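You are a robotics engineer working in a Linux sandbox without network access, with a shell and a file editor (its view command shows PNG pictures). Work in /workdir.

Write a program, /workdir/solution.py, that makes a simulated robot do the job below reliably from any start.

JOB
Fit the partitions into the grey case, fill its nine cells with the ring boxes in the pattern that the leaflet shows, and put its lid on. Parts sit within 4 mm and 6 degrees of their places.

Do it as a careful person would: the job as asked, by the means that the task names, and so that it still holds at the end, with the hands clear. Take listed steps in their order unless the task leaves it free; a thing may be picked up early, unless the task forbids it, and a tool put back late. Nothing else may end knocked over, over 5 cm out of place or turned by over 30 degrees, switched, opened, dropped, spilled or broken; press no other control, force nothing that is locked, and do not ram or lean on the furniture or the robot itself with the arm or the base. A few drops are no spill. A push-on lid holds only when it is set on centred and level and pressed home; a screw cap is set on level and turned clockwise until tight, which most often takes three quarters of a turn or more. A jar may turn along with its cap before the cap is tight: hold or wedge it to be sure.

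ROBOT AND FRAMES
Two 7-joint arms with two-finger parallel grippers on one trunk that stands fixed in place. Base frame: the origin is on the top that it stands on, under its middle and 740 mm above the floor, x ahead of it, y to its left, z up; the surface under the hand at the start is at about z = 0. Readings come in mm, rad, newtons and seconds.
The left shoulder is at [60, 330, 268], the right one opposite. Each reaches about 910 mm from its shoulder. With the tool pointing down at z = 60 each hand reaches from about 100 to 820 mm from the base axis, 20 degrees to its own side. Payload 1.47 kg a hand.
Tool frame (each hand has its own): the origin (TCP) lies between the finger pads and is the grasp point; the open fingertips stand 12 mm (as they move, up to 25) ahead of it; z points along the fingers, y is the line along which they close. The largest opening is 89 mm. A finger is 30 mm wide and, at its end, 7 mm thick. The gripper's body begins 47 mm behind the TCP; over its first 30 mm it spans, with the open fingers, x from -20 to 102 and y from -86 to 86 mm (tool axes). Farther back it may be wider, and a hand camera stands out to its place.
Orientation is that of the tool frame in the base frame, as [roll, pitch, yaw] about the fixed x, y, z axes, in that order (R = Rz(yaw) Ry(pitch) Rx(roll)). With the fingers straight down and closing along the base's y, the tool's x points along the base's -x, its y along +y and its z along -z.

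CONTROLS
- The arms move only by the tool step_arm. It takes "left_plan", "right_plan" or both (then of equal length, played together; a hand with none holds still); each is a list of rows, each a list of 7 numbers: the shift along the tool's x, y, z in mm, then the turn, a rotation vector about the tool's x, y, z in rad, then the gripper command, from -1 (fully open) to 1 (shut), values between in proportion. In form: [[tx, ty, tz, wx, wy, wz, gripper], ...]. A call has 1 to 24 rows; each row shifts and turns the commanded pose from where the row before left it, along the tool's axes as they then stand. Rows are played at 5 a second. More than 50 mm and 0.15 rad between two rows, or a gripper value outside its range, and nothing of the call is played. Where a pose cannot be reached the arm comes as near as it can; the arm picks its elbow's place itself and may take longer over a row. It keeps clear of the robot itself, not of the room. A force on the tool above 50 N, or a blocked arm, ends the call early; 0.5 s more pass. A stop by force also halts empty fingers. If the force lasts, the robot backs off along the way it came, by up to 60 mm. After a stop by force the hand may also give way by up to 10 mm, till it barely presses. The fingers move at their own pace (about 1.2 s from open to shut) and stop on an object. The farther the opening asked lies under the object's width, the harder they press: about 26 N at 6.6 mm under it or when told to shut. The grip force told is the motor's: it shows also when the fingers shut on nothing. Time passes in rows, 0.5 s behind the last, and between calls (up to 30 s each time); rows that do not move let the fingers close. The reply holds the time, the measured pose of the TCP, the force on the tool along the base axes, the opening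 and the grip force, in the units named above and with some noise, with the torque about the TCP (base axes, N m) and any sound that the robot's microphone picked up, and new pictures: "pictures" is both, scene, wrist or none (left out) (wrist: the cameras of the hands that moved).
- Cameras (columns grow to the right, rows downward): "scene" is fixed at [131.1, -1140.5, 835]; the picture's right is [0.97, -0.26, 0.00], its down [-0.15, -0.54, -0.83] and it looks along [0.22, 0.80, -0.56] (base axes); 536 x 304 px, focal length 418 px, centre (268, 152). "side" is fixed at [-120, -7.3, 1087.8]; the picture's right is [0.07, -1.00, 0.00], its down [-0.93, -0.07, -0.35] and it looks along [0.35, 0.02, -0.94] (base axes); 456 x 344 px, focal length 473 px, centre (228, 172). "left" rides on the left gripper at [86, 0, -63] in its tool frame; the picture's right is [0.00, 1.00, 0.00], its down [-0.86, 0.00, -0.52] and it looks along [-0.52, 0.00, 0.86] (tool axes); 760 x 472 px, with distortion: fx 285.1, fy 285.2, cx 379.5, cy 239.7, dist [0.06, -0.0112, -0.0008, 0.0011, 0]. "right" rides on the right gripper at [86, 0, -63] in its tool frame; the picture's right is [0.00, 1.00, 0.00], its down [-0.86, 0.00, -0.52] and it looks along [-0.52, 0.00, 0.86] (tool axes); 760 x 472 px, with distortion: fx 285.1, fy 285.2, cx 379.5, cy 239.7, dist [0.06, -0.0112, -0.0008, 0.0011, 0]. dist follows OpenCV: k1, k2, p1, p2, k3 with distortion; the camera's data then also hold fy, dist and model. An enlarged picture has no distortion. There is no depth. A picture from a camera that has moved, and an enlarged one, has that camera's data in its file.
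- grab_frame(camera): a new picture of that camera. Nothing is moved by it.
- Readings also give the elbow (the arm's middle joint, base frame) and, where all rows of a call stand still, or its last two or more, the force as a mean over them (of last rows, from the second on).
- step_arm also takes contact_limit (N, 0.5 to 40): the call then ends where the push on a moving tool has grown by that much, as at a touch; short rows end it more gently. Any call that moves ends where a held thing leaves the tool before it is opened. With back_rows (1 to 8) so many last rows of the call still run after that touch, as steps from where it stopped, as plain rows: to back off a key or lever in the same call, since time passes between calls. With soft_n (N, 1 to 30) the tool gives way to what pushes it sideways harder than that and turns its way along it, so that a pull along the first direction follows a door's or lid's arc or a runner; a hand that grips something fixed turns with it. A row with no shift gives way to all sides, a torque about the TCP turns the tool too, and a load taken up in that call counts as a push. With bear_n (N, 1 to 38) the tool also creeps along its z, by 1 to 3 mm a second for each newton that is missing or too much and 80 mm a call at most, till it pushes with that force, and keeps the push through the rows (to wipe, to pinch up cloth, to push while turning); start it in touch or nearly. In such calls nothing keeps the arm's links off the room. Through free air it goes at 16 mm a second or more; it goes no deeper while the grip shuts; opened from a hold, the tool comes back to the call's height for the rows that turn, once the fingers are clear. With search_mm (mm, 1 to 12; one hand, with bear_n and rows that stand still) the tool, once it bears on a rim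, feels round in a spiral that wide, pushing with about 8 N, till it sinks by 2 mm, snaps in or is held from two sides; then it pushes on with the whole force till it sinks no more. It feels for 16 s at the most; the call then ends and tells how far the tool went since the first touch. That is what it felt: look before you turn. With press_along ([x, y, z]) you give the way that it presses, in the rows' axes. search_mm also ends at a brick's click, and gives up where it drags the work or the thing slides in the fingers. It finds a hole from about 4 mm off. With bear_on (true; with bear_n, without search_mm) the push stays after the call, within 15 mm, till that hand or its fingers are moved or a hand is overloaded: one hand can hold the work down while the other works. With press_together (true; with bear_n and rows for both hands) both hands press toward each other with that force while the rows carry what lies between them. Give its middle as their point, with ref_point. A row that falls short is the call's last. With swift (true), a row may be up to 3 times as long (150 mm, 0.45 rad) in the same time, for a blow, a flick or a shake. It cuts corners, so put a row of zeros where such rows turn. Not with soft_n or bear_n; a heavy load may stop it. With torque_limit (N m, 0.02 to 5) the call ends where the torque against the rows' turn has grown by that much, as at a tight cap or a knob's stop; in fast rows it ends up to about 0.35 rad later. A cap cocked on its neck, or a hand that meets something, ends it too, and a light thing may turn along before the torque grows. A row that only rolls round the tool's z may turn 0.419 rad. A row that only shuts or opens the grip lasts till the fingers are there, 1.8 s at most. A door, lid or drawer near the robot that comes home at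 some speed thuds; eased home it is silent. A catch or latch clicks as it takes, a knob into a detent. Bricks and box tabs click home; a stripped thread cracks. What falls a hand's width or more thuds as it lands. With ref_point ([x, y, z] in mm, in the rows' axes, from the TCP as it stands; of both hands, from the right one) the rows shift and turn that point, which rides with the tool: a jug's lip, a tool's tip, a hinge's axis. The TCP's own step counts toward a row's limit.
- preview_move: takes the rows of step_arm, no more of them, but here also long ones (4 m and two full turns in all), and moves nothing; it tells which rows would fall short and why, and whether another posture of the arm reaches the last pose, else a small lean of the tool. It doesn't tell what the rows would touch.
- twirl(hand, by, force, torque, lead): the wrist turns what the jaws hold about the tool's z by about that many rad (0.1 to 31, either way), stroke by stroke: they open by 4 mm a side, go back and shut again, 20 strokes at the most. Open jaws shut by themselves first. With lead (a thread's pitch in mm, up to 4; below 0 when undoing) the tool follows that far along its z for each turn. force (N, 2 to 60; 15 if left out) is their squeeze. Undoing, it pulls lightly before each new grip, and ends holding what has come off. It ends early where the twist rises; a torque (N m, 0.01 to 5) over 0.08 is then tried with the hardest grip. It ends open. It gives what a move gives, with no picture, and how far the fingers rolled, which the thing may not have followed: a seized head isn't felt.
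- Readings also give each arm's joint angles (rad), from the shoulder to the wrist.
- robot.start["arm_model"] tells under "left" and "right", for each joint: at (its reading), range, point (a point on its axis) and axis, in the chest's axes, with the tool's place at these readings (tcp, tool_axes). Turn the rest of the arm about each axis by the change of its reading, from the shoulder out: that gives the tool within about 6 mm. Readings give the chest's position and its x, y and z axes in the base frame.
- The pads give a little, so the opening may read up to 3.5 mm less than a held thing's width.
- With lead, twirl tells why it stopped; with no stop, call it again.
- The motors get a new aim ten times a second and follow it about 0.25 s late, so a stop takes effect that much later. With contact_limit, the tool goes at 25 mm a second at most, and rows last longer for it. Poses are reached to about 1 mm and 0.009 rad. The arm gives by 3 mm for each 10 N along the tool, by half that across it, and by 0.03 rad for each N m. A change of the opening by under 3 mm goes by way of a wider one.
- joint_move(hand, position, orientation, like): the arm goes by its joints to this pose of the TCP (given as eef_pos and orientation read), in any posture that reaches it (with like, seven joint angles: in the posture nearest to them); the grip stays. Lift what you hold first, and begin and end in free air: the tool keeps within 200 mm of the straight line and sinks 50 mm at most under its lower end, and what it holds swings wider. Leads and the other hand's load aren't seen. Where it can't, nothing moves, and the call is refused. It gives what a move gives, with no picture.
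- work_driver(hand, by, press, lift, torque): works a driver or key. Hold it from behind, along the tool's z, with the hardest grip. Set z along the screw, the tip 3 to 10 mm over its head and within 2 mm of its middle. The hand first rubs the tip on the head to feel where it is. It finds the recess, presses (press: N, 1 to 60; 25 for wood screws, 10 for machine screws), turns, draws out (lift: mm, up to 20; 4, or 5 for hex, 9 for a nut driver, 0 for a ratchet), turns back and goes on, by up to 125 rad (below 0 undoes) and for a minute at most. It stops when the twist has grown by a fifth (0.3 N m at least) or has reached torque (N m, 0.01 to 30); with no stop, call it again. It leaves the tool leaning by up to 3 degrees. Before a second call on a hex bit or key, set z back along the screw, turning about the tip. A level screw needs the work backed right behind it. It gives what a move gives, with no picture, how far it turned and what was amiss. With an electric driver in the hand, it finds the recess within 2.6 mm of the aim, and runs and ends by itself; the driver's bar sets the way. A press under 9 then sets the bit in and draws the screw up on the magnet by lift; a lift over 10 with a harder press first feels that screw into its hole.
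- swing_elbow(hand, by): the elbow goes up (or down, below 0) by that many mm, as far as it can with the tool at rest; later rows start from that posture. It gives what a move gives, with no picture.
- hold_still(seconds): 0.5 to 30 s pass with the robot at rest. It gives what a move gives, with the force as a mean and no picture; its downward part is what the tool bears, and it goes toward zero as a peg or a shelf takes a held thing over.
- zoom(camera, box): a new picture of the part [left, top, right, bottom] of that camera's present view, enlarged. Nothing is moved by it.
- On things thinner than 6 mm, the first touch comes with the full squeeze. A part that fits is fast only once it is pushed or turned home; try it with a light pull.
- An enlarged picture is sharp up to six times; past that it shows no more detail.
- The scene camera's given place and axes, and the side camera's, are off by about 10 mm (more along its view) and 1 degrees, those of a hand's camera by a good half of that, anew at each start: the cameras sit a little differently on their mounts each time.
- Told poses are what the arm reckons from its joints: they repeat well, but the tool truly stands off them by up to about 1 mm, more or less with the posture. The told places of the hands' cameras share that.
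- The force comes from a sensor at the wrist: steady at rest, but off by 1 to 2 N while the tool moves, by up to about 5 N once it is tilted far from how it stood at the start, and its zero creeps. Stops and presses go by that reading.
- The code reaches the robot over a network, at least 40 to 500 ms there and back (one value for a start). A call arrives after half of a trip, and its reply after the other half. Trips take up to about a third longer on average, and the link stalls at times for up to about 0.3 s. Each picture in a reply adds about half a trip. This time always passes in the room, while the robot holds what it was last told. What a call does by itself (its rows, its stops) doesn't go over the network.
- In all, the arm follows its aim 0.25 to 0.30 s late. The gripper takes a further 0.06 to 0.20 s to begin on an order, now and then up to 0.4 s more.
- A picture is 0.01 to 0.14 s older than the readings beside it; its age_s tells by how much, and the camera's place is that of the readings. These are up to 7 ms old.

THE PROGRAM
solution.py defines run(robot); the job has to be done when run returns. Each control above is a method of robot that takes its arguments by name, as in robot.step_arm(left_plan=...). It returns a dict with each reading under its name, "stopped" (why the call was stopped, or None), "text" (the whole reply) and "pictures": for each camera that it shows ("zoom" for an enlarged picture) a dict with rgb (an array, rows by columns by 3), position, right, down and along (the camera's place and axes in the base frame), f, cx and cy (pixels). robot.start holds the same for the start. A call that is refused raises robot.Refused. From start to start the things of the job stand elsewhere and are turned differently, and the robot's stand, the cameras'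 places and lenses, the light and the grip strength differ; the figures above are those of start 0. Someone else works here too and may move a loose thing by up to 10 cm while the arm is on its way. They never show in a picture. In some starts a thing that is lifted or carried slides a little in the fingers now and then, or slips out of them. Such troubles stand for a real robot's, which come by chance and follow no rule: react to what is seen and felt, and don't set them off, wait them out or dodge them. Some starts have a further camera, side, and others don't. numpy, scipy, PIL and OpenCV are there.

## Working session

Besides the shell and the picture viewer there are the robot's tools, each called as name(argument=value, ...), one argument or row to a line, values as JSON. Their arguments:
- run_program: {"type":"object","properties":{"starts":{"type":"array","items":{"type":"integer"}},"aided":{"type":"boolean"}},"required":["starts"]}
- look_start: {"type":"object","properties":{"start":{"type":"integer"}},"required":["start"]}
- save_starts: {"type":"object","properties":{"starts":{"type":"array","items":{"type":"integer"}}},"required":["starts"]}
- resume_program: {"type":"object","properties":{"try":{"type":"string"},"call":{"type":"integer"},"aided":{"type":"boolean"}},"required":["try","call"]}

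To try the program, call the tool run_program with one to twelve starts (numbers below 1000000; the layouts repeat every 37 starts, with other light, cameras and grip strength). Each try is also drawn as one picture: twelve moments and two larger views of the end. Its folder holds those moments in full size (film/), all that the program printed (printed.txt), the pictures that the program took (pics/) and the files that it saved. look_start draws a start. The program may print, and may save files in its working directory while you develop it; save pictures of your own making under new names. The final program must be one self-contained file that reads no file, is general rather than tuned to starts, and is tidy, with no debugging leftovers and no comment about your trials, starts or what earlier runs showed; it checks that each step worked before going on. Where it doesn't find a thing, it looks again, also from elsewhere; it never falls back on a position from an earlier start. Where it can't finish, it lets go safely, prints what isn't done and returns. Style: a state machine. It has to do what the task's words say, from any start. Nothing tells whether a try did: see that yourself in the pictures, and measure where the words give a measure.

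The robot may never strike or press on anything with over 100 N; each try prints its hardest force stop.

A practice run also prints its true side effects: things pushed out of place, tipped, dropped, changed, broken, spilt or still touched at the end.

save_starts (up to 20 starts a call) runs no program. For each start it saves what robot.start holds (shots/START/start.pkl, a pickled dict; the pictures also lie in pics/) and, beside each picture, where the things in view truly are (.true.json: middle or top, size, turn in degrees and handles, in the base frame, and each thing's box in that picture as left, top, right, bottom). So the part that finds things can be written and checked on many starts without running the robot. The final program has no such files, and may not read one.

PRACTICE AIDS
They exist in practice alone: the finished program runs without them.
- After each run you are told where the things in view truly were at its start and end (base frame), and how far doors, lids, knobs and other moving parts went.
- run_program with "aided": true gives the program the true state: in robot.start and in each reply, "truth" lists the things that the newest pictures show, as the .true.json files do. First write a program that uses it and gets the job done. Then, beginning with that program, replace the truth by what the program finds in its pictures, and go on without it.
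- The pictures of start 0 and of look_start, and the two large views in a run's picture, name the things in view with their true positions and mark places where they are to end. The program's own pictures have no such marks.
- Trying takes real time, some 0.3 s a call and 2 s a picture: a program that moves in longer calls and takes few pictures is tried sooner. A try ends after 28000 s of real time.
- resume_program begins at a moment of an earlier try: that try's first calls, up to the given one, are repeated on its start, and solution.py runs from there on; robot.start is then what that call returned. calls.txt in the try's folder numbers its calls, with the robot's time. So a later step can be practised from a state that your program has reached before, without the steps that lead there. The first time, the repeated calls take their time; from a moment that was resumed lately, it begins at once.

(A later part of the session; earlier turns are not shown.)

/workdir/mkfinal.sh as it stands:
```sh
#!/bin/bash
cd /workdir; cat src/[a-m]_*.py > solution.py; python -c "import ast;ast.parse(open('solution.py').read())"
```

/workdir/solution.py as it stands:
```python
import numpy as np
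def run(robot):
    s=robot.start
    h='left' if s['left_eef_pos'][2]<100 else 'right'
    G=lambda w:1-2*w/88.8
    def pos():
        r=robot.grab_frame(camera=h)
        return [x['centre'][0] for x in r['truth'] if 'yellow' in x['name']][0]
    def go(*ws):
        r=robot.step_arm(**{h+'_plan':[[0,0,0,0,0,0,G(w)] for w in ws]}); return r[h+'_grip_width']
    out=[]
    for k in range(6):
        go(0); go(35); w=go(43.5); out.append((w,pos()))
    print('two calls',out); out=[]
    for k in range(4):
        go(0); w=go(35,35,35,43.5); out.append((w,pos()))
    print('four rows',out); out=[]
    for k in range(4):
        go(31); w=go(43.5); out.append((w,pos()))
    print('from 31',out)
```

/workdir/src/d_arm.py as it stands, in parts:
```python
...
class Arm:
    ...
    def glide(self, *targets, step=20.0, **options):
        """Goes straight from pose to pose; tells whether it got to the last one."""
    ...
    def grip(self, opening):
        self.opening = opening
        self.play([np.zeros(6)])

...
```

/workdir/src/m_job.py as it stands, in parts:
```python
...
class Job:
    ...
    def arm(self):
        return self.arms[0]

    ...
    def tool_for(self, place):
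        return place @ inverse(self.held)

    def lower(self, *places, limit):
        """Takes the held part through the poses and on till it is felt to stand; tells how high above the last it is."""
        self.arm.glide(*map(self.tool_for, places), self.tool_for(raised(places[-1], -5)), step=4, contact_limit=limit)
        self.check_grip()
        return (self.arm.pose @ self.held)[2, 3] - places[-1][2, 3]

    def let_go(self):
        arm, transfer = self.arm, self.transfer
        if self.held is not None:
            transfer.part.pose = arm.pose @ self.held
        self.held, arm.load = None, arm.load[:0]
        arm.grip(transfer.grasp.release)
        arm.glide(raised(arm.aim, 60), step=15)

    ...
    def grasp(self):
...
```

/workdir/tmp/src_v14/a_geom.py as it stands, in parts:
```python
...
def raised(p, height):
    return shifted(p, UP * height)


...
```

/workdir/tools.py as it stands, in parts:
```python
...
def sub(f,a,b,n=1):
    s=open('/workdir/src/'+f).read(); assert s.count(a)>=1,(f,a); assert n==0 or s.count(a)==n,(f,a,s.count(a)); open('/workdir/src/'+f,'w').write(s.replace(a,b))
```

```bash
cd /workdir && sed -n 296,325p src/m_job.py; cat src/g_view.py src/h_fit.py
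```

```text
        """Lowers the open fingers round the part, and looks whether it is still there."""
        arm, part = self.arm, self.transfer.part
        pick = part.pose @ self.transfer.grasp.local
        if not arm.glide(raised(pick, 40), pick, step=10, contact_limit=6):
            raise Trouble(f"the fingers did not get down to the {part}")
        if self.table.in_case(part.pose[:3, 3]):
            return self.grasp
        view = self.look()
        place = fit_held_box(view, part.colour, part.pose, (3, 3, 0, 0, 0, 0.05)) if part.kind == "box" else self.measure(view, part)
        if place is None and self.seat.tries < 2 or place is not None and not np.allclose(apart(place, part.pose), 0, atol=(3.5, 0.1)):
            raise Trouble(f"the {part} is no longer between the fingers")
        return self.grasp

    def grasp(self):
        arm, transfer = self.arm, self.transfer
        arm.grip(0)
        self.check_grip()
        transfer.origin = transfer.part.pose
        self.held = transfer.grasp.squared(inverse(arm.pose) @ transfer.part.pose)
        arm.load = moved_balls(self.held, block_balls(transfer.part.half))
        lifted = arm.glide(raised(arm.aim, 62), step=10, contact_limit=15)
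        self.check_grip()
        if not lifted:
            raise Trouble(f"the {transfer.part} did not come up freely")
        return self.carry

    def carry(self):
        self.travel(self.arm, self.transfer.over_goal)
        self.check_grip()
        return self.line_up


# ---------------------------------------------------------------- pictures

# The tints of each material, from its sheen to its shade.
TINTS = {"table": [(-0.14, -0.15), (-0.19, -0.18)], "grey": [(0.0, 0.0), (0.02, -0.02)],
         "cream": [(0.05, -0.12), (0.05, -0.18)], "card": [(0.12, -0.24), (0.15, -0.33), (0.17, -0.42)],
         "wood": [(0.16, -0.08), (0.22, -0.14), (0.36, -0.22)], "red": [(0.5, 0.08), (0.9, 0.12)],
         "green": [(-0.4, -0.23), (-0.7, -0.33)], "blue": [(-0.14, 0.28), (-0.35, 0.5)],
         "yellow": [(0.21, -0.8), (0.23, -1.2)]}
BOX_COLOURS = sorted({colour for row in PATTERN for colour in row})


def tint_of(rgb):
    """Red and blue against green, as logarithms: the same in light and in shade."""
    level = np.log(rgb + 3.0)
    return level[..., ::2] - level[..., 1:2]


def share(rgb, *materials):
    """From 0 to 1: how surely each colour is that of one of the materials."""
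    tint = tint_of(rgb)
    red, blue = tint[..., 0], tint[..., 1]
    own, rest = (np.sqrt(functools.reduce(np.minimum, [
        (red - r) ** 2 + (blue - b) ** 2 for name, tints in TINTS.items() if (name in materials) == chosen
        for r, b in tints])) for chosen in (True, False))
    return np.clip(0.5 + (rest - own) / (rest + own + 1e-6), 0, 1)


def white_balance(rgb):
    """Gains that give the green table top its usual tint."""
    small = cv2.resize(rgb, None, fx=0.25, fy=0.25, interpolation=cv2.INTER_AREA).reshape(-1, 3)
    tint = tint_of(small.astype(float))
    green = (np.abs(tint.mean(1) + 0.25) < 0.16) & (tint[:, 0] < -0.02) & (small[:, 1] > 40)
    red, blue = np.exp(np.array(TINTS["table"][0]) - np.median(tint[green], 0)) if green.mean() > 0.02 else (1, 1)
    return np.array([red, 1, blue], np.float32)


class View:
    """A picture of a hand camera, with where it was taken from."""

    def __init__(self, picture, arm):
        if arm.gains is None:
            arm.gains = white_balance(picture["rgb"])
        self.arm, self.width = arm, arm.width
        self.rgb = cv2.GaussianBlur(picture["rgb"].astype(np.float32) * arm.gains, (0, 0), 0.7)
        self.rgb *= 100 / max(10.0, np.median(self.rgb[::4, ::4, 1]))
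        self.told = camera_pose(picture)
        self.tool = self.told @ inverse(arm.mount)
        self.focal = np.array([picture["f"], picture.get("fy", picture["f"])])
        self.centre = np.array([picture["cx"], picture["cy"]])
        self.dist = np.array(picture.get("dist", np.zeros(5)), float)

    @property
    def camera(self):
        return self.told @ nudge(self.arm.mount_error)

    @property
    def eye(self):
        return self.camera[:3, 3]

    def pixels(self, points, camera=None):
        """Where the points show; far outside the picture for those that are behind or beside the camera."""
        local = apply(inverse(self.camera if camera is None else camera), points)
        depth = np.maximum(local[..., 2], 1e-3)
        x, y = local[..., 0] / depth, local[..., 1] / depth
        square = np.minimum(x * x + y * y, 3.0)
        k1, k2, p1, p2, k3 = self.dist
        gain = 1 + square * (k1 + square * (k2 + square * k3))
        x, y = np.clip(x, -3, 3), np.clip(y, -3, 3)
        return np.stack([x * gain + 2 * p1 * x * y + p2 * (square + 2 * x * x),
                         y * gain + 2 * p2 * x * y + p1 * (square + 2 * y * y)], -1) * self.focal + self.centre

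    def rays(self, pixels):
        matrix = np.array([[self.focal[0], 0, self.centre[0]], [0, self.focal[1], self.centre[1]], [0, 0, 1]])
        flat = cv2.undistortPoints(np.asarray(pixels, float).reshape(-1, 1, 2), matrix, self.dist)[:, 0]
        return np.column_stack([flat, np.ones(len(flat))]) @ self.camera[:3, :3].T

    def on_level(self, pixels, z):
        """Where the pixels' rays meet the level z; nan for those that do not go down."""
        rays = self.rays(pixels)
        return self.eye + rays * ((z - self.eye[2]) / np.where(rays[:, 2] < -0.05, rays[:, 2], np.nan))[:, None]

    def clear(self):
        """1 where the picture shows something other than the hand's own fingers."""
        balls = moved_balls(self.tool, hull_balls(self.width)[:8] + (0, 0, 0, 8))
        near = np.zeros(self.rgb.shape[:2], np.uint8)
        for ball, pixel in zip(balls, self.pixels(balls[:, :3])):
            radius = self.focal[0] * 1.5 * ball[3] / np.linalg.norm(ball[:3] - self.eye)
            cv2.circle(near, tuple(int(value) for value in pixel), int(radius), 1, -1)
        smooth = cv2.blur(self.rgb, (3, 3))
        brightest = smooth.max(2)
        dark = (brightest < 52) & (brightest - smooth.min(2) < 5 + 0.1 * brightest)
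        fingers = cv2.morphologyEx(near & dark, cv2.MORPH_CLOSE, np.ones((3, 3)))
        return 1 - cv2.dilate(cv2.morphologyEx(fingers, cv2.MORPH_OPEN, np.ones((5, 5))), np.ones((5, 5))).astype(np.float32)

    def at(self, pixels):
        """The colours at an array of pixels, and which of them are in clear view."""
        grid = pixels.reshape(-1, pixels.shape[-2], 2).astype(np.float32)
        colours = cv2.remap(self.rgb, grid, None, cv2.INTER_LINEAR).reshape(pixels.shape[:-1] + (3,))
        return colours, cv2.remap(self.clear, grid, None, cv2.INTER_LINEAR).reshape(pixels.shape[:-1]) > 0.99

    def sample(self, points):
        return self.at(self.pixels(points))

    def steepness(self, points):
        """The sine of the angle at which the camera looks down on the points."""
        return (self.eye[2] - points[..., 2]) / np.linalg.norm(points - self.eye, axis=-1)


class Sheet:
    """A grid on a level plane: rows run along x, columns along y."""

    def __init__(self, centre, half, step):
        self.step = step
        offsets = [np.arange(-h, h + 0.01, step) for h in np.broadcast_to(half, 2)]
        self.points = np.stack([*np.meshgrid(*offsets, indexing="ij"), np.zeros([len(o) for o in offsets])], -1) + centre

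    def peaks(self, score, least, spacing):
        """Row and column of the local maxima, the highest first."""
        size = int(spacing / self.step) | 1
        found = np.argwhere((score >= cv2.dilate(score, np.ones((size, size)))) & (score > least))
        return [tuple(cell) for cell in found[np.argsort(-score[tuple(found.T)])]]

    def layers(self, views, z, *cues):
        """What each cue says of the plane at height z, from the view that sees each cell most steeply; 0 where unseen."""
        points = self.points + UP * z
        colours, steepest = np.zeros(points.shape, np.float32), np.full(points.shape[:2], 0.4)
        for view in views:
            seen, clear = view.sample(points)
            steep = view.steepness(points) * clear
            colours[steep > steepest] = seen[steep > steepest]
            steepest = np.maximum(steep, steepest)
        return [(cue(colours) * (steepest > 0.4)).astype(np.float32) for cue in cues]

    def match(self, patches, yaws, least, spacing):
        """Places where a pattern fits, as (score, pose), the best first.

        A patch is a layer, a weight and rectangles (x, y, half x, half y) over which the layer's mean is taken."""
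        reach = max(math.hypot(abs(x) + half_x, abs(y) + half_y) for _, _, parts in patches for x, y, half_x, half_y in parts)
        offsets = Sheet((0, 0, 0), self.step * math.ceil(reach / self.step), self.step).points
        scores = []
        for yaw in yaws:
            local, total = offsets @ rot((0, 0, yaw)), 0
            for layer, weight, parts in patches:
                kernel = sum(np.clip(0.5 + (half_x - np.abs(local[..., 0] - x)) / self.step, 0, 1)
                             * np.clip(0.5 + (half_y - np.abs(local[..., 1] - y)) / self.step, 0, 1)
                             for x, y, half_x, half_y in parts)
                total = total + cv2.filter2D(layer, -1, weight * kernel / kernel.sum(), borderType=cv2.BORDER_CONSTANT)
            scores.append(total)
        best, turn = np.max(scores, 0), np.argmax(scores, 0)
        return [(best[cell], flat_pose(*self.points[cell], yaws[turn[cell]])) for cell in self.peaks(best, least, spacing)]


# ---------------------------------------------------------------- fitting edges

class Edge:
    """A straight edge in a thing's frame. Across it, toward out, its cue falls; with no cue any step counts.

    For a thin line the cue falls to both sides."""

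    def __init__(self, a, b, out, cue, spacing=5.0, weight=1.0, thin=False):
        a, b = np.asarray(a, float), np.asarray(b, float)
        self.along = (b - a) / np.linalg.norm(b - a)
        trim = min(2.5, 0.35 * np.linalg.norm(b - a)) * self.along
        self.points = line_points(a + trim, b - trim, spacing)
        self.out, self.cue, self.weight, self.thin = np.asarray(out, float), cue, weight, thin

    def strength(self, colours, span):
        inner, middle, outer = slice(None, -2 * span), slice(span, -span), slice(2 * span, None)
        level = colours if self.cue is None else self.cue(colours)
        if self.thin:
            return level[:, middle] - np.maximum(level[:, inner], level[:, outer])
        level = cv2.blur(level, (2 * span - 3, 1))
        fall = level[:, inner] - level[:, outer]
        return np.linalg.norm(fall, axis=2) / 2 if self.cue is None else fall

    def find(self, view, place, reach, blocks):
        """For the points in clear view: the points, the pixels of the nearby step (nan for none), the normals."""
        points = apply(place, self.points)
        pixels, ahead, beside = view.pixels(points + np.array([(0, 0, 0), self.along, self.out])[:, None] @ place[:3, :3].T)
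        tangents = (ahead - pixels) / np.maximum(np.linalg.norm(ahead - pixels, axis=1, keepdims=True), 1e-6)
        normals = tangents[:, ::-1] * (1, -1)
        normals *= np.sign(((beside - pixels) * normals).sum(1, keepdims=True))
        span = 6 if self.thin else max(2, reach // 2)
        offsets = np.arange(-2 * reach - span - 1, 2 * reach + span + 2) / 2
        lanes = np.array([-1.0, 0.0, 1.0])[:, None, None, None] * tangents[:, None]
        colours, clear = view.at(pixels[:, None] + normals[:, None] * offsets[:, None] + lanes)
        clear, offsets = clear.all(0), offsets[span:-span]
        clear = clear[:, :-2 * span] & clear[:, 2 * span:]
        strength = self.strength(colours.mean(0), span)
        peak = (strength * clear * np.exp(-0.5 * (offsets / reach) ** 2))[:, 1:-1].argmax(1) + 1
        before, top, after = (strength[np.arange(len(peak)), peak + i] for i in (-1, 0, 1))
        offset = offsets[peak] + np.clip(0.25 * (before - after) / np.minimum(before - 2 * top + after, -1e-6), -1, 1)
        found = pixels + normals * np.where((top > 5) & (top > 0.97 * np.maximum(before, after)), offset, np.nan)[:, None]
        shown = clear[:, len(offsets) // 2] & ~hidden(view.eye, points, blocks)
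        return self.points[shown], found[shown], normals[shown]


def hidden(eye, points, blocks):
    """Which points lie behind one of the blocks, or close beside its outline."""
    result = np.zeros(len(points), bool)
    for place, half in blocks:
        start = apply(inverse(place), eye)
        rays = apply(inverse(place), points) - start + 1e-9
        low, high = (-half - 1.5 - start) / rays, (half + 1.5 - start) / rays
        enter, leave = np.minimum(low, high).max(1), np.maximum(low, high).min(1)
        result |= (enter < leave) & (enter < 0.97) & (leave > 0)
    return result


class Fit:
    """The pose at which a model's edges fall on those in the pictures.

    model(eye) gives the edges to be seen from a point of the thing's frame. loose tells how far the pose may be off
    along and about its own axes, and blocks what may stand in the way."""

    MOUNT_LOOSE = np.array([6.0, 6.0, 6.0, 0.012, 0.012, 0.012])

    def __init__(self, views, model, start, loose, reaches=(8, 4, 2), blocks=()):
        self.views, self.model, self.start, self.loose, self.blocks = views, model, start, np.asarray(loose, float), blocks
        self.pose, self.change, self.found = start, np.zeros(6), []
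        for reach in reaches:
            self.search(reach)
            self.solve(max(0.5, reach / 5))

    def search(self, reach):
        self.found = [(view, edge, *edge.find(view, self.pose, reach, self.blocks))
                      for view in self.views for edge in self.model(apply(inverse(self.pose), view.eye))]

    def solve(self, scale, calibrate=False):
        """Moves the pose, and with calibrate also the camera on its hand, to suit the steps that were found."""
        arm, batches = self.views[0].arm, []
        spread = np.r_[self.loose, self.MOUNT_LOOSE * calibrate]
        values, free = np.r_[self.change, arm.mount_error], spread > 0
        for view in self.views:
            columns = [np.concatenate(column) for column in zip(*(
                (points, pixels, normals, np.full(len(points), edge.weight))
                for source, edge, points, pixels, normals in self.found if source is view))]
            batches.append((view, *(column[np.isfinite(columns[1][:, 0])] for column in columns)))

        def misses(scaled):
            values[free] = scaled * spread[free]
            place, parts = self.start @ nudge(values[:6]), [scaled]
            for view, points, pixels, normals, weights in batches:
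                miss = ((view.pixels(apply(place, points), view.told @ nudge(values[6:])) - pixels) * normals).sum(1)
                parts.append(weights * np.sign(miss) * np.sqrt(np.log1p((miss / scale) ** 2)))
            return np.concatenate(parts)

        best = least_squares(misses, values[free] / spread[free], method="lm", xtol=1e-3, ftol=1e-4, max_nfev=200)
        values[free] = best.x * spread[free]
        self.pose, self.change, arm.mount_error = self.start @ nudge(values[:6]), values[:6], values[6:]

    def support(self, chosen=lambda edge: True, within=1.5):
        """Of the chosen edges: how many points have a step where the model puts them, and how many are in view."""
        hits = shown = 0
        for view, edge, points, pixels, normals in self.found:
            if chosen(edge) and len(points):
                miss = ((view.pixels(apply(self.pose, points)) - pixels) * normals).sum(1)
                hits, shown = hits + int((np.abs(miss) < within).sum()), shown + len(points)
        return hits, shown

    def quality(self, least=10, **options):
        """The share of the edges in view that fit; it counts as if at least so many points were in view."""
        hits, shown = self.support(**options)
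        return hits / max(shown, least)


def calibrate(fits):
    """Finds how a camera truly sits on its hand from the fits of one thing in several views; gives the joint fit."""
    joint = Fit([fit.views[0] for fit in fits], fits[0].model, fits[0].start, ON_TABLE, (), fits[0].blocks)
    for fit in fits:
        turn = inverse(joint.pose) @ fit.pose
        flip = np.array([-1, -1, 1]) if turn[0, 0] < 0 else 1
        joint.found += [(view, edge, points * flip, pixels, normals) for view, edge, points, pixels, normals in fit.found]
    joint.solve(20.0, calibrate=True)
    for reach in (3, 2, 2):
        joint.solve(1.0, calibrate=True)
        joint.search(reach)
    joint.solve(0.5, calibrate=True)
    return joint


def of(*materials):
    return lambda rgb: 40 * share(rgb, *materials)


def mix(red, green, blue):
    return lambda rgb: rgb @ np.array([red, green, blue], np.float32)


def ring(corners, cue, sign=1, **options):
    """The edges of a level polygon round the origin whose corners run anticlockwise."""
    return [Edge(a, b, sign * np.cross(b - a, UP) / np.linalg.norm(b - a), cue, **options)
            for a, b in zip(corners, np.roll(corners, -1, 0))]


def outline(half, cue, eye):
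    """The edges of a block that stand against the background; very short ones count more."""
    edges, axes = [], np.eye(3)
    for i, side_j, side_k in itertools.product(range(3), (1, -1), (1, -1)):
        j, k = (i + 1) % 3, (i + 2) % 3
        if (side_j * eye[j] > half[j]) != (side_k * eye[k] > half[k]):
            corner = side_j * axes[j] + side_k * axes[k]
            edges.append(Edge((corner - axes[i]) * half, (corner + axes[i]) * half, corner, cue,
                              weight=2.5 if half[i] < 2 else 1.0))
    return edges
```

```bash
cd /workdir && cat src/i_see.py src/j_boxes.py src/k_flat.py; cat dev.py
```

```text
# ---------------------------------------------------------------- finding things

ON_TABLE = np.array([15.0, 15.0, 0, 0, 0, 0.15])


def paper(rgb):
    return share(rgb, "grey", "cream") * np.clip((rgb[..., 1] - 70) / 30, 0, 1)


def signed(cue):
    return lambda rgb: 2 * cue(rgb) - 1


def bare_table(rgb):
    return (np.abs(tint_of(rgb) - np.mean(TINTS["table"], 0)).max(-1) < 0.075) * (rgb[..., 1] > 25) * 1.0


def sheet_under(views, step, reach=520):
    eyes = np.array([view.eye for view in views]) * (1, 1, 0)
    return Sheet((eyes.max(0) + eyes.min(0)) / 2, (eyes.max(0) - eyes.min(0))[:2] / 2 + reach, step)


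def table_reach(view):
    """How far ahead and to the left bare table top is seen: there is no wall before that."""
    small = cv2.resize(view.rgb, None, fx=0.5, fy=0.5, interpolation=cv2.INTER_AREA)
    bare = cv2.morphologyEx(bare_table(cv2.blur(small, (3, 3))).astype(np.uint8), cv2.MORPH_OPEN, np.ones((7, 7)))
    points = view.on_level(np.argwhere(bare)[:, ::-1] * 2 + 0.5, 0) if bare.any() else np.zeros((0, 3))
    points = points[np.linalg.norm(points - view.eye, axis=1) < 2.6 * view.eye[2]]
    return np.sort(points[:, :2], 0)[-12] if len(points) > 100 else np.full(2, -math.inf)


def case_edges(eye):
    """The outer edge of the rim, but not where the wall under it shows as a sliver that would blur it."""
    edges = ring(rectangle(*CASE_HALF, CASE_RIM), mix(0, 0, 1), spacing=7)
    return [edge for edge in edges if not 0.012 < (eye - edge.points[0]) @ edge.out / (eye[2] - CASE_RIM) < 0.12 + eye[2] / 1500]


def fit_case(view, start, loose, blocks=()):
    """First by the border of its grey, which nothing inside the case can mimic, then by the rim's edge."""
    border = ring(rectangle(*CASE_HALF, CASE_RIM), of("grey", "cream"), spacing=10)
    rough = Fit([view], lambda eye: border, start, loose, (26, 12, 6), blocks)
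    return Fit([view], case_edges, rough.pose, loose, (6, 3, 2), blocks)


def find_case(views, least=70):
    """The empty case, with at least so many points of its rim in view: a pale floor in a wooden holder on the table."""
    sheet = sheet_under(views, 4.0)
    pale, = sheet.layers(views, CASE_RIM / 2, signed(paper))
    wood, bare = sheet.layers(views, HOLDER_TOP, lambda rgb: share(rgb, "wood"), signed(bare_table))
    patches = [(pale, 1.0, [(0, 0, *(CASE_HALF - 10))]), (wood, 1.0, frame_patch(*CASE_HALF, 12)),
               (bare, 0.5, frame_patch(*(HOLDER_HALF + 4), 12))]
    for _, place in sheet.match(patches, np.radians(np.arange(-84, 91, 6)), 0.7, 150)[:3]:
        view = min(views, key=lambda view: np.linalg.norm(view.pixels(place[:3, 3]) - view.centre + (0, 60)))
        for leeway in (1.0, 0.2):
            fit = fit_case(view, place, ON_TABLE + leeway * np.array([0, 0, 8, 0.01, 0.01, 0]))
            if fit.quality(least) > 0.7:
                fit.start = flat_pose(*place_on_level(view, fit.pose, 0), wrap(yaw_of(fit.pose), math.pi))
                return fit
    return None


def place_on_level(view, place, z):
    """The point at height z on the line from the camera through the pose."""
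    return view.eye + (place[:3, 3] - view.eye) * (z - view.eye[2]) / (place[2, 3] - view.eye[2])


def find_leaflet(view, far_wall):
    """The foot of the leaflet's stand, as (score, pose): bare table in front and at both sides, paper behind."""
    sheet = sheet_under([view], 4.0)
    pale, bare = sheet.layers([view], 0, signed(paper), signed(bare_table))
    half = LEAFLET_HALF_WIDTH
    patches = [(pale, 1.0, [(12, 0, 10, half)]), (pale, -0.5, [(-7, 0, 5, half)]), (bare, 0.3, [(-12, 0, 10, half)]),
               (pale, 0.3, [(8, side * (half - 12), 6, 10) for side in (1, -1)]),
               (pale, -0.3, [(6, side * (half + 16), 6, 10) for side in (1, -1)])]
    found = sheet.match(patches, np.radians(np.arange(-24, 25, 2)), 1.2, 300)
    return next((foot for foot in found if foot[1][0, 3] < far_wall - 80), (0.0, None))


# ---------------------------------------------------------------- finding ring boxes

PRINT_FRAME = 21.5, 14.5
PRINT_DIAMOND = np.array([(5.8, 0, 20), (0, 6.8, 20), (-5.8, 0, 20), (0, -6.8, 20)])


def ink(colour):
    """A cue that is high on the print: gold on the dark boxes, brown on the pale ones."""
    return mix(-0.5, -0.5, 0) if colour in ("cream", "yellow") else mix(0.5, 0.5, 0)


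def box_print(colour, scale=1.0):
    frame = ring(rectangle(*PRINT_FRAME, HALF["box"][2]) * scale, ink(colour), spacing=3.5, thin=True)
    return frame + ring(PRINT_DIAMOND * scale, ink(colour), spacing=2.0)


def fit_held_box(view, colour, start, loose):
    """The pose of a box between the fingers, which squeeze it a little, by its outline and its print; or None."""
    scale, pressed = np.ones(3), np.abs(view.tool[:3, 1] @ start[:3, :2]).argmax()
    scale[pressed] = np.clip(view.width / (2 * HALF["box"][pressed]), 0.95, 1)
    border = functools.partial(outline, (HALF["box"] - (0.5, 0.5, 0)) * scale, of(colour))

    def model(eye):
        return border(eye) + box_print(colour, scale) * int(eye[2] - HALF["box"][2] > 0.2 * np.linalg.norm(eye))

    fit = Fit([view], model, Fit([view], border, start, loose, (22, 10)).pose, loose, (5, 3, 2))
    return fit.pose if fit.quality(25, within=2) > 0.5 else None


def box_colour(view, place):
    angles = np.linspace(0, 2 * math.pi, 24, endpoint=False)
    around = np.column_stack([10.5 * np.cos(angles), 10.5 * np.sin(angles), np.full(24, HALF["box"][2])])
    colours, clear = view.sample(apply(place, around))
    if clear.mean() < 0.5:
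        return None
    middle = np.median(colours[clear], 0)
    return max(BOX_COLOURS, key=lambda colour: share(middle, colour, *["grey"] * (colour == "cream")))


def diamonds(view, sheet, top):
    """Small spots that are lighter or darker than the even ground round them, at the height top."""
    level, = sheet.layers([view], top, lambda rgb: np.log(rgb[..., 0] + rgb[..., 1] + 20))
    radius = np.linalg.norm(Sheet((0, 0, 0), 12, sheet.step).points, axis=2)
    spot, band = (1.0 * mask / mask.sum() for mask in (radius < 3.5, (radius > 8.5) & (radius < 12)))
    ground = cv2.filter2D(level, -1, band)
    rough = np.sqrt(np.abs(cv2.filter2D(level * level, -1, band) - ground * ground))
    score = (np.abs(cv2.filter2D(level, -1, spot) - ground) - 1.5 * rough) * (ground > 3)
    for row, column in sheet.peaks(score, 0.08, 25)[:40]:
        near = slice(max(0, row - 5), row + 6), slice(max(0, column - 5), column + 6)
        weights = np.abs(level[near] - ground[row, column])
        weights = np.maximum(weights - 0.5 * weights.max(), 0)[..., None]
        yield (sheet.points[near] * weights).sum((0, 1)) / weights.sum() + UP * top


def find_boxes(view, sheet, level):
    """Upright boxes with their middle near that level: a diamond, and round it the printed frame at some turn and height."""
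    boxes, top = [], level + HALF["box"][2]
    yaws, heights = np.radians(np.arange(0, 180, 3)), top + np.array([0, -7, 7, 15, 24])
    frame = np.array([np.vstack([edge.points + shift * edge.out for edge in box_print("red")[:4]])
                      for shift in (0, -2.5, 2.5)]) * (1, 1, 0)
    turned = np.einsum("yij,lpj->lypi", turns(2, yaws), frame)
    for spot in diamonds(view, sheet, top):
        colour = box_colour(view, pose(spot - UP * HALF["box"][2]))
        if colour is None:
            continue
        tops = np.array([place_on_level(view, pose(spot), z) for z in heights])
        colours, clear = view.sample(turned[:, None] + tops[:, None, None])
        on, inside, outside = ink(colour)(colours)
        score = (np.clip(on - np.maximum(inside, outside), 0, 12) * clear.all(0)).mean(2)
        height, turn = np.unravel_index(score.argmax(), score.shape)
        if score.max() > 2:
            start = flat_pose(*tops[height] - UP * HALF["box"][2], yaws[turn])
            fit = Fit([view], lambda eye: box_print(colour), start, (4, 4, 8, 0.03, 0.03, 0.1), (4, 3, 2))
            if fit.quality(36) > 0.7:
                boxes.append(Part("box", fit.pose, colour))
    return boxes


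# ---------------------------------------------------------------- finding partitions and the lid

LID_FRAME, RIBBON_HALF = 16.5, 7.0
LIT_CARD = mix(1, 0, -0.6)


def any_card(rgb):
    return np.minimum(rgb[..., 0] - rgb[..., 2], 40) * share(rgb, "card", "cream")


def fit_partition(view, kind, start, loose):
    """The pose of a partition that is seen from near, or None: first across, then along by an end that is in view."""
    half = HALF[kind]
    model = functools.partial(outline, half, any_card)
    fit = Fit([view], model, start, np.r_[0, loose[1:]], (22, 10, 5))
    eye = apply(inverse(fit.pose), view.eye)[0]
    shifts = np.arange(-20, 20, 0.5)
    for end in np.sign([eye, -eye]):
        line = [(end * (half[0] + shift), 0, half[2] * np.sign(half[0] - end * eye)) for shift in shifts]
        colours, clear = view.sample(apply(fit.pose, line))
        shift = shifts[np.cumsum((any_card(colours) - 10) * clear).argmax()]
        if clear[np.abs(shifts) < 4].all() and clear[np.abs(shifts - shift) < 2].all():
            if abs(shift) > 18:
                return None
            fit = Fit([view], model, fit.pose @ pose((end * shift, 0, 0)), loose, (5, 3))
            break
    return fit.pose if fit.quality(20, within=2) > 0.6 else None


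def fit_seated_partition(view, kind, seat):
    """The pose of a partition in its slots, seen from the side; either end may have stayed up on the rim."""
    half = HALF[kind]
    slope = math.asin((CASE_RIM - CASE_FLOOR) / (2 * half[0]))
    starts = [seat @ pose(UP * half[0] * abs(math.sin(angle)), rot((0, angle, 0))) for angle in (0, slope, -slope)]
    fits = [Fit([view], functools.partial(outline, half, any_card), start, (1, 0.5, 3, 0, 0.03, 0.003), (6, 3)) for start in starts]
    best = max(fits, key=lambda fit: fit.quality(30))
    return best.pose if best.quality(30) > 0.5 else None


def card_lines(view, sheet, level):
    """Thin lines of card at the height of a partition's top, as (score, kind, pose of the partition)."""
    bright, card = sheet.layers([view], level + HALF["long"][2], LIT_CARD, lambda rgb: share(rgb, "card", "cream"))
    ridge = cv2.morphologyEx(cv2.GaussianBlur(bright, (0, 0), 0.6), cv2.MORPH_TOPHAT, np.ones((7, 7))) * card
    lines = cv2.HoughLines((ridge > 9).astype(np.uint8), 1, math.pi / 360, int(90 / sheet.step))
    along = np.arange(-np.hypot(*ridge.shape), np.hypot(*ridge.shape), 0.5)
    for distance, angle in [] if lines is None else lines[:150, 0]:
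        cells = np.outer(along, (-math.sin(angle), math.cos(angle))) + distance * np.array([math.cos(angle), math.sin(angle)])
        profile = cv2.remap(ridge, cells[None].astype(np.float32), None, cv2.INTER_LINEAR)[0]
        profile = np.minimum(profile, 10) + 0.05 * profile - 5
        for kind in ("long", "short"):
            score = np.convolve(profile, np.ones(int(4 * HALF[kind][0] / sheet.step)), "same") * sheet.step / 2
            column, row = cells[score.argmax()]
            yield score.max(), kind, flat_pose(*sheet.points[0, 0] + (row * sheet.step, column * sheet.step, level), -angle)


def find_partitions(view, sheet, level):
    """Upright partitions, with their middle at that level, that are seen steeply and with both ends free."""
    parts, tried = [], []
    for score, kind, place in sorted(card_lines(view, sheet, level), key=lambda line: -line[0]):
        if score < 500 or any((np.abs(apply(inverse(other), place[:3, 3])[:2]) < (120, 14)).all() for other in tried):
            continue
        tried.append(place)
        beyond = apply(place, [(side * (HALF[kind][0] + gap), 0, HALF[kind][2]) for side in (1, -1) for gap in (0, 7, 14)])
        if view.sample(beyond)[1].all() and view.steepness(beyond).min() > 0.5 and view.steepness(place[:3, 3]) > 0.8:
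            fit = Fit([view], lambda eye: ring(rectangle(*HALF[kind]), LIT_CARD), place, (5, 3, 0, 0, 0, 0.03), (5, 3, 2))
            if fit.quality(66, within=2) > 0.6:
                parts.append(Part(kind, fit.pose))
    return parts


@functools.cache
def lid_top():
    half = HALF["lid"]
    edges = ring(rectangle(*half), None, spacing=7) + ring(rectangle(*(half - (LID_FRAME, LID_FRAME, 0))), None, spacing=7)
    for side, end in itertools.product((1, -1), repeat=2):
        edges.append(Edge((side * RIBBON_HALF, end * 25, half[2]), (side * RIBBON_HALF, end * half[1], half[2]),
                          (side, 0, 0), mix(1, -1, 0), spacing=4))
    return edges + [Edge((-RIBBON_HALF, end * half[1], half[2]), (RIBBON_HALF, end * half[1], half[2]), (0, end, 0),
                         mix(1, -1, 0), spacing=3) for end in (1, -1)]


def fit_lid(view, start, loose, reaches=(20, 12, 6, 3, 2)):
    """The lid's pose, or None. One frame width along the ribbon the edges fit nearly as well, so those poses are tried too."""
    fits = [Fit([view], lambda eye: lid_top(), start, loose, reaches)]
    fits += [Fit([view], lambda eye: lid_top(), fits[0].pose @ pose((0, shift, 0)), loose, (5, 3, 2))
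             for shift in (LID_FRAME, -LID_FRAME)]
    best = max(fits, key=lambda fit: fit.quality(150))
    return best.pose if best.quality(150) > 0.6 else None


def find_lid(view, sheet, level):
    """The lid, bow up, with its middle at that level: a red ribbon across a grey frame."""
    half = HALF["lid"]
    red, grey = sheet.layers([view], level + half[2], lambda rgb: share(rgb, "red"), signed(lambda rgb: share(rgb, "grey")))
    patches = [(red, 1.0, [(0, 0, RIBBON_HALF, half[1])]),
               (red, -1.0, [(side * 22, end * 60, 6, 28) for side in (1, -1) for end in (1, -1)]),
               (grey, 0.5, frame_patch(half[0] - LID_FRAME, half[1] - LID_FRAME, LID_FRAME))]
    for _, place in sheet.match(patches, np.radians(np.arange(0, 180, 4)), 0.65, 150)[:2]:
        place = fit_lid(view, raised(place, level), (8, 8, 5, 0.02, 0.02, 0.06), (10, 6, 3, 2))
        if place is not None:
            return [Part("lid", place)]
    return []
import os; os.environ['OMP_NUM_THREADS']='1'; os.environ['OPENBLAS_NUM_THREADS']='1'
from tools import *
import time,sys
src('abcdefghijklmnop',g=globals())
np.set_printoptions(precision=2,suppress=True,linewidth=200)
RUNS=['009_start0','010_start2','010_start6','010_start7','010_start15','010_start16','010_start20']
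_s=load(0)[0]
MOUNT=inverse(pose(_s['left_eef_pos'],Rotation.from_euler('xyz',_s['left_orientation']).as_matrix()))@camera_pose(_s['pictures']['left'])
class FakeArm:
    def __init__(s,name): s.name=name; s.gains=None; s.mount_error=np.zeros(6); s.mount=MOUNT
def views(run,cal=True):
    arms={h:FakeArm(h) for h in ('left','right')}; L=runlog(run)
    if cal and os.path.exists(f'/workdir/runs/{run}/cal.pkl'):
        for h,m in pickle.load(open(f'/workdir/runs/{run}/cal.pkl','rb')).items(): arms[h].mount_error=m
    for r in L:
        a=arms[r['arm']]
        def mk(r=r,a=a):
            a.pose=r['tool']; a.width=r['width']; return View(dict(r['cam'],rgb=pic(r['file'])['rgb']),a)
        r['view']=mk
        if a.gains is None: mk()
    return L
def start_views(i):
    s,T=load(i); out=[]
    for h in ('left','right'):
        a=FakeArm(h); a.pose=pose(s[h+'_eef_pos'],Rotation.from_euler('xyz',s[h+'_orientation']).as_matrix()); a.width=88.8
        out.append(View(s['pictures'][h],a))
    return out,T
def true_part(x):
    n=x['name']; c=x['centre']; a=math.radians(x['yaw'])
    if 'partition' in n: return Part(n.split()[0],flat_pose(*c,a))
    if 'ring box' in n: return Part('box',flat_pose(*c,a),n.split()[0])
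    if 'window lid' in n: return Part('lid',flat_pose(c[0],c[1],c[2]-10,a))
def true_case(T):
    for x in T:
        if x['name']=='trade case': return flat_pose(*x['centre'][:2],0,math.radians(x['yaw']+90))
def u8(x): return np.clip(x,0,255).astype(np.uint8)
def tile(ims,cols,name,sc=1):
    ims=[cv2.resize(u8(i),None,fx=sc,fy=sc,interpolation=cv2.INTER_AREA if sc<1 else cv2.INTER_CUBIC) for i in ims]
    while len(ims)%cols: ims.append(ims[0]*0)
    save(name,np.vstack([np.hstack(ims[i:i+cols]) for i in range(0,len(ims),cols)]))
def draw(fit,view=None,sc=2):
    view=view or fit.views[0]
    im=cv2.resize(u8(view.rgb*1.2),None,fx=sc,fy=sc,interpolation=cv2.INTER_CUBIC)
    for v,e,pts,px,n in fit.found:
        if v is not view or not len(pts): continue
        m=view.pixels(apply(fit.pose,pts))
        for a,b in zip(m,px):
            P=lambda p:tuple(int(round(((x+.5)*sc-.5)*4)) for x in p)
            cv2.circle(im,P(a),5,(255,0,255),-1,cv2.LINE_AA,2)
            if np.isfinite(b[0]): cv2.circle(im,P(b),5,(0,255,255),-1,cv2.LINE_AA,2)
    return im

def views2(run):
    d='/workdir/runs/'+run
    L=pickle.load(open(d+'/log2.pkl','rb'))
    F=[f[:-5] for f in sorted(glob.glob(d+'/pics/*.json'),key=lambda f:int(os.path.basename(f).split('_')[0])) if 'true' not in f and not os.path.basename(f).startswith('000')]
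    assert len(F)==len(L),(len(F),len(L))
    last={r['arm']:r['mount_error'] for r in L}
    for r,f in zip(L,F):
        def mk(r=r,f=f,cal=True):
            a=FakeArm(r['arm']); a.mount=r['mount']; a.gains=r['gains']; a.width=r['width']; a.mount_error=last[r['arm']].copy()*cal
            t=r['told']
            return View(dict(rgb=pic(f)['rgb'],position=t[:3,3],right=t[:3,0],down=t[:3,1],along=t[:3,2],f=r['focal'][0],fy=r['focal'][1],cx=r['centre'][0],cy=r['centre'][1],dist=r['dist']),a)
        r['view']=mk; r['file']=f
    return L
```

```bash
cd /workdir && cp -r src tmp/src_v16 && python - <<'E'
from tools import sub
sub('m_job.py','''        arm.grip(transfer.grasp.release)
        arm.glide(raised(arm.aim, 60), step=15)''','''        if transfer.part.kind == "box":
            arm.grip(transfer.grasp.width - 5)  # eased first, or the fingers spring open against the next box
        arm.grip(transfer.grasp.release)
        arm.glide(raised(arm.aim, 60), step=15)''')
sub('m_job.py','self.tool_for(raised(places[-1], -5)), step=4','self.tool_for(raised(places[-1], -12)), step=4')
E
./mkfinal.sh && wc -l solution.py && sed -n 150,170p runs/016_start86/calls.txt | cut -c1-260; ls runs/016_start86
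```

```text
1870 solution.py
150 315.7 s step_arm
151 316.8 s step_arm
152 318.4 s step_arm
153 318.5 s grab_frame
154 323.2 s joint_move
155 323.4 s grab_frame
156 326.4 s step_arm
157 328.2 s joint_move
158 328.4 s grab_frame
159 330.3 s step_arm
160 332.2 s joint_move
161 332.4 s grab_frame
162 334.5 s step_arm
163 338.9 s joint_move
164 340.6 s joint_move
165 340.8 s grab_frame
166 342.8 s step_arm
167 345.5 s joint_move
168 347.4 s joint_move
169 349.2 s step_arm
170 350.4 s joint_move
calls.txt
film
film.png
log2.pkl
pics
printed.txt
solution.py
```

run_program(
  starts=[111,150],
)

```text
start 111: the program ran to its end; ended at 465 s after 262 calls; force stops 0; side effects: none; picture: runs/021_start111/film.png
truly, at the start (base frame, mm): long partition middle [229.0, -265.0, 17.0], turned -90.0 degrees; short partition middle [297.0, -265.0, 17.0], turned -90.0 degrees; long partition middle [263.0, -265.0, 17.0], turned -90.0 degrees; short partition middle [331.0, -265.0, 17.0], turned -90.0 degrees; red ring box middle [192.0, 100.0, 20.0], turned 158.0 degrees; green ring box middle [206.0, 306.0, 20.0], turned 88.0 degrees; blue ring box middle [192.0, 10.0, 20.0], turned 109.0 degrees; cream ring box middle [381.0, 315.0, 20.0], turned -24.0 degrees; yellow ring box middle [405.0, 183.0, 20.0], turned -91.0 degrees; cream ring box middle [503.0, 338.0, 20.0], turned -121.0 degrees; blue ring box middle [161.0, 209.0, 20.0], turned -24.0 degrees; green ring box middle [187.0, -70.0, 20.0], turned -120.0 degrees; red ring box middle [336.0, 399.0, 20.0], turned -38.0 degrees; window lid middle [498.0, -299.0, 24.0], turned 5.0 degrees; trade case middle [365.0, -10.0, 13.0], turned -90.0 degrees; case leaflet middle [578.0, 46.0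, 133.0], turned -89.0 degrees
truly, at the end (base frame, mm): long partition middle [336.0, -11.0, 14.0], turned -90.0 degrees; short partition middle [364.0, 23.0, 14.0], turned 0.0 degrees; long partition middle [392.0, -11.0, 14.0], turned -90.0 degrees; short partition middle [364.0, -45.0, 14.0], turned 0.0 degrees; red ring box middle [308.0, 57.0, 23.0], turned -90.0 degrees; green ring box middle [310.0, -12.0, 23.0], turned 90.0 degrees; blue ring box middle [420.0, 56.0, 23.0], turned 90.0 degrees; cream ring box middle [364.0, -79.0, 23.0], turned -90.0 degrees; yellow ring box middle [364.0, -10.0, 23.0], turned -90.0 degrees; cream ring box middle [364.0, 58.0, 23.0], turned -90.0 degrees; blue ring box middle [308.0, -80.0, 23.0], turned -90.0 degrees; green ring box middle [420.0, -12.0, 23.0], turned -90.0 degrees; red ring box middle [421.0, -80.0, 23.0], turned -90.0 degrees; window lid middle [365.0, -11.0, 41.0], turned 90.0 degrees
reach: the yellow ring box is no longer between the fingers
approach: the yellow ring box is not where it was
The case is packed and its lid is on.

start 150: the program ran to its end; ended at 446 s after 248 calls; force stops 0; side effects: none; picture: runs/021_start150/film.png
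truly, at the start (base frame, mm): long partition middle [229.0, -365.0, 17.0], turned -90.0 degrees; short partition middle [297.0, -365.0, 17.0], turned -90.0 degrees; long partition middle [263.0, -365.0, 17.0], turned -90.0 degrees; short partition middle [331.0, -365.0, 17.0], turned -90.0 degrees; red ring box middle [229.0, 102.0, 20.0], turned -167.0 degrees; green ring box middle [146.0, 170.0, 20.0], turned -140.0 degrees; blue ring box middle [393.0, 115.0, 20.0], turned -63.0 degrees; cream ring box middle [351.0, 280.0, 20.0], turned -172.0 degrees; yellow ring box middle [277.0, 210.0, 20.0], turned -176.0 degrees; cream ring box middle [377.0, 196.0, 20.0], turned 0.0 degrees; blue ring box middle [216.0, -6.0, 20.0], turned 93.0 degrees; green ring box middle [207.0, -120.0, 20.0], turned 10.0 degrees; red ring box middle [472.0, 146.0, 20.0], turned -8.0 degrees; window lid middle [570.0, -385.0, 24.0], turned -26.0 degrees; trade case middle [365.0, -110.0, 13.0], turned -90.0 degrees; case leaflet middle [625.0, -23.0, 133.0], turned -90.0 degrees
truly, at the end (base frame, mm): long partition middle [338.0, -109.0, 14.0], turned -90.0 degrees; short partition middle [366.0, -143.0, 14.0], turned 0.0 degrees; long partition middle [394.0, -109.0, 14.0], turned -90.0 degrees; short partition middle [366.0, -75.0, 14.0], turned 0.0 degrees; red ring box middle [423.0, -176.0, 23.0], turned 90.0 degrees; green ring box middle [424.0, -111.0, 23.0], turned 90.0 degrees; blue ring box middle [423.0, -43.0, 23.0], turned -90.0 degrees; cream ring box middle [367.0, -177.0, 23.0], turned 90.0 degrees; yellow ring box middle [366.0, -108.0, 23.0], turned 90.0 degrees; cream ring box middle [367.0, -41.0, 23.0], turned -90.0 degrees; blue ring box middle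 [311.0, -179.0, 23.0], turned 90.0 degrees; green ring box middle [310.0, -111.0, 23.0], turned 90.0 degrees; red ring box middle [310.0, -40.0, 23.0], turned -90.0 degrees; window lid middle [366.0, -108.0, 41.0], turned 90.0 degrees
verify: the green ring box does not sit right
The case is packed and its lid is on.
```

```bash
cd /workdir && awk '/#15[3-9]\]|#16[0-9]\]/{p=1} /#172\]/{p=0} p' runs/016_start86/printed.txt | cut -c1-220 | head -80
```

```text
[318s #153] choose
[318s #153] search
    #154 CLOSE joint_move right wall 239 leaflet 397 deviation 48 q [ 1.26  0.01 -0.02  1.96  0.31  1.05  1.88]
    pic 44 call 155 tool [174.7 168.8 268.2]
    saw 1, known 14
      cream ring box [121.1 241.9  20. ] err [ 0.1 -1.1  0. ] yaw 0.4
[323s #155] choose
    -> cream ring box at (0, -68) in the case: right cost 9.0 from [121.1 241.9  20. ] yaw 1.4 tilt 0.0 grasp [ 7.9 -0.  33.6] w 40.0 open 56.0 tilt 26
[323s #155] approach
    pic 45 call 158 tool [127.9 241.4 128.7]
    measure cream ring box: [121.7 242.3  20. ] yaw 1.3 tilt 0.0 err [ 0.7 -0.7  0. ] yaw 0.3
    saw 1, known 14
[328s #158] reach
reach: the fingers did not get down to the cream ring box
[330s #159] recover
[330s #159] choose
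    -> cream ring box at (0, -68) in the case: right cost 8.8 from [121.7 242.3  20. ] yaw 1.3 tilt 0.0 grasp [ 7.9 -0.  33.6] w 40.0 open 56.0 tilt 26
[330s #159] approach
    pic 46 call 161 tool [128.2 241.2 128.2]
    measure cream ring box: [122. 242.  20.] yaw 1.4 tilt 0.0 err [ 1. -1.  0.] yaw 0.4
    saw 1, known 14
[332s #161] reach
reach: the fingers did not get down to the cream ring box
[334s #162] recover
[334s #162] choose
    -> cream ring box at (0, -68) in the case: right cost 9.1 from [122. 242.  20.] yaw 1.4 tilt 0.0 grasp [ 7.9  0.  33.6] w 40.0 open 56.0 tilt 26
[334s #162] approach
    pic 47 call 165 tool [130.1 242.1 128.4]
    measure cream ring box: [121.4 242.7  20. ] yaw 1.5 tilt 0.0 err [ 0.4 -0.3  0. ] yaw 0.5
    saw 1, known 14
[341s #165] reach
reach: the fingers did not get down to the cream ring box
[343s #166] recover
[343s #166] choose
    -> red ring box at (-56, 68) in the case: left cost 3.0 from [399.2 325.   20. ] yaw 81.0 tilt 0.0 grasp [ 0.   0.  29.5] w 40.0 open 56.0 tilt 0
[343s #166] approach
    pic 48 call 174 tool [398.4 325.9 124.3]
    measure red ring box: [398.9 326.7  20. ] yaw 81.0 tilt 0.0 err [-0.1  0.7  0. ] yaw 0.0
    saw 1, known 14
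[357s #174] reach
    pic 49 call 176 tool [398.4 327.2  48.5]
[361s #176] grasp
[366s #178] carry
[369s #179] line_up
    pic 50 call 181 tool [307.8 -43.  105.3]
    held: [308.3 -43.4  75.8] yaw 90.3 tilt 0.1 err [ 0.3  0.6 -0.2] yaw 0.3 vs expected [-0.5 -0.5  0.4] yaw 0.3 tilt 0.1
    case ok True moved [-0.2  0.4] 0.29 err [-0.6  0.1] 0.28
[370s #181] set_box
    #182 stopped step_arm: stopped in row 16 (left hand): the force on the tool changed by as much as was asked; the commanded pose now lies on the row's line, as far along as the tool got pos [307.4 -43.3  52.6] F [-0.2
    lowered: gap 0.2 F [-0.2 -0.1  0.2] T [ 0. -6.  1.]
[374s #182] release
[377s #184] verify
    pic 51 call 185 tool [307.1 -42.3 112.4]
    case ok True moved [-0.3  0.5] 0.03 err [-0.8  0.6] 0.30
    measure red ring box: [306.6 -42.7  23. ] yaw 90.2 tilt 0.0 err [-0.4  0.3  0. ] yaw 0.2
    in_place True: [0.  1.2 0. ] yaw -0.1 tilt 0.0
[377s #185] choose
    -> green ring box at (-56, 0) in the case: left cost 1.0 from [ 205.3 -146.8   20. ] yaw 45.8 tilt 0.0 grasp [ 0.   0.  29.5] w 40.0 open 56.0 tilt 0
[377s #185] approach
    pic 52 call 188 tool [ 205.1 -146.4  124.4]
    measure green ring box: [ 206.3 -145.6   20. ] yaw 45.8 tilt 0.0 err [0.3 0.4 0. ] yaw -0.2
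    saw 6, known 14
[381s #188] reach
    pic 53 call 190 tool [ 206.3 -145.3   49.6]
[386s #190] grasp
[391s #192] carry
[393s #193] line_up
    pic 54 call 195 tool [ 307.5 -110.5  104.8]
    held: [ 307.9 -110.3   74.5] yaw 90.0 tilt 0.3 err [-0.1  0.7 -0.5] yaw -0.0 vs expected [ 0.3 -0.6 -0.3] yaw -0.3 tilt 0.6
    case ok True moved [ 0.1 -0.1] -0.01 err [-0.7  0.5] 0.29
[394s #195] set_box
    #196 stopped step_arm: stopped in row 16 (left hand): the force on the tool changed by as much as was asked; the commanded pose now lies on the row's line, as far along as the tool got pos [ 307.7 -110.6   53.2] F [-
    lowered: gap -0.1 F [-0.3  0.2  0.6] T [ 5. -9.  1.]
[399s #196] release
[402s #198] verify
    pic 55 call 199 tool [ 306.9 -110.3  112.5]
    case ok True moved [-0.1 -0.2] -0.02 err [-0.8  0.3] 0.27
    measure green ring box: [ 307.1 -111.1   23. ] yaw 90.6 tilt 0.0 err [ 0.1 -0.1  0. ] yaw 0.6
    in_place True: [-0.1  1.   0. ] yaw 0.4 tilt 0.0
[402s #199] choose
```

```bash
cd /workdir && ls runs | tail -8 && grep -n "eased first" -B6 -A4 src/m_job.py
```

```text
016_start86
016_start90
017_start86
018_start86
019_start86
020_start86
021_start111
021_start150
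164-    def let_go(self):
165-        arm, transfer = self.arm, self.transfer
166-        if self.held is not None:
167-            transfer.part.pose = arm.pose @ self.held
168-        self.held, arm.load = None, arm.load[:0]
169-        if transfer.part.kind == "box":
170:            arm.grip(transfer.grasp.width - 5)  # eased first, or the fingers spring open against the next box
171-        arm.grip(transfer.grasp.release)
172-        arm.glide(raised(arm.aim, 60), step=15)
173-
174-    def in_place(self, seat, place):
```

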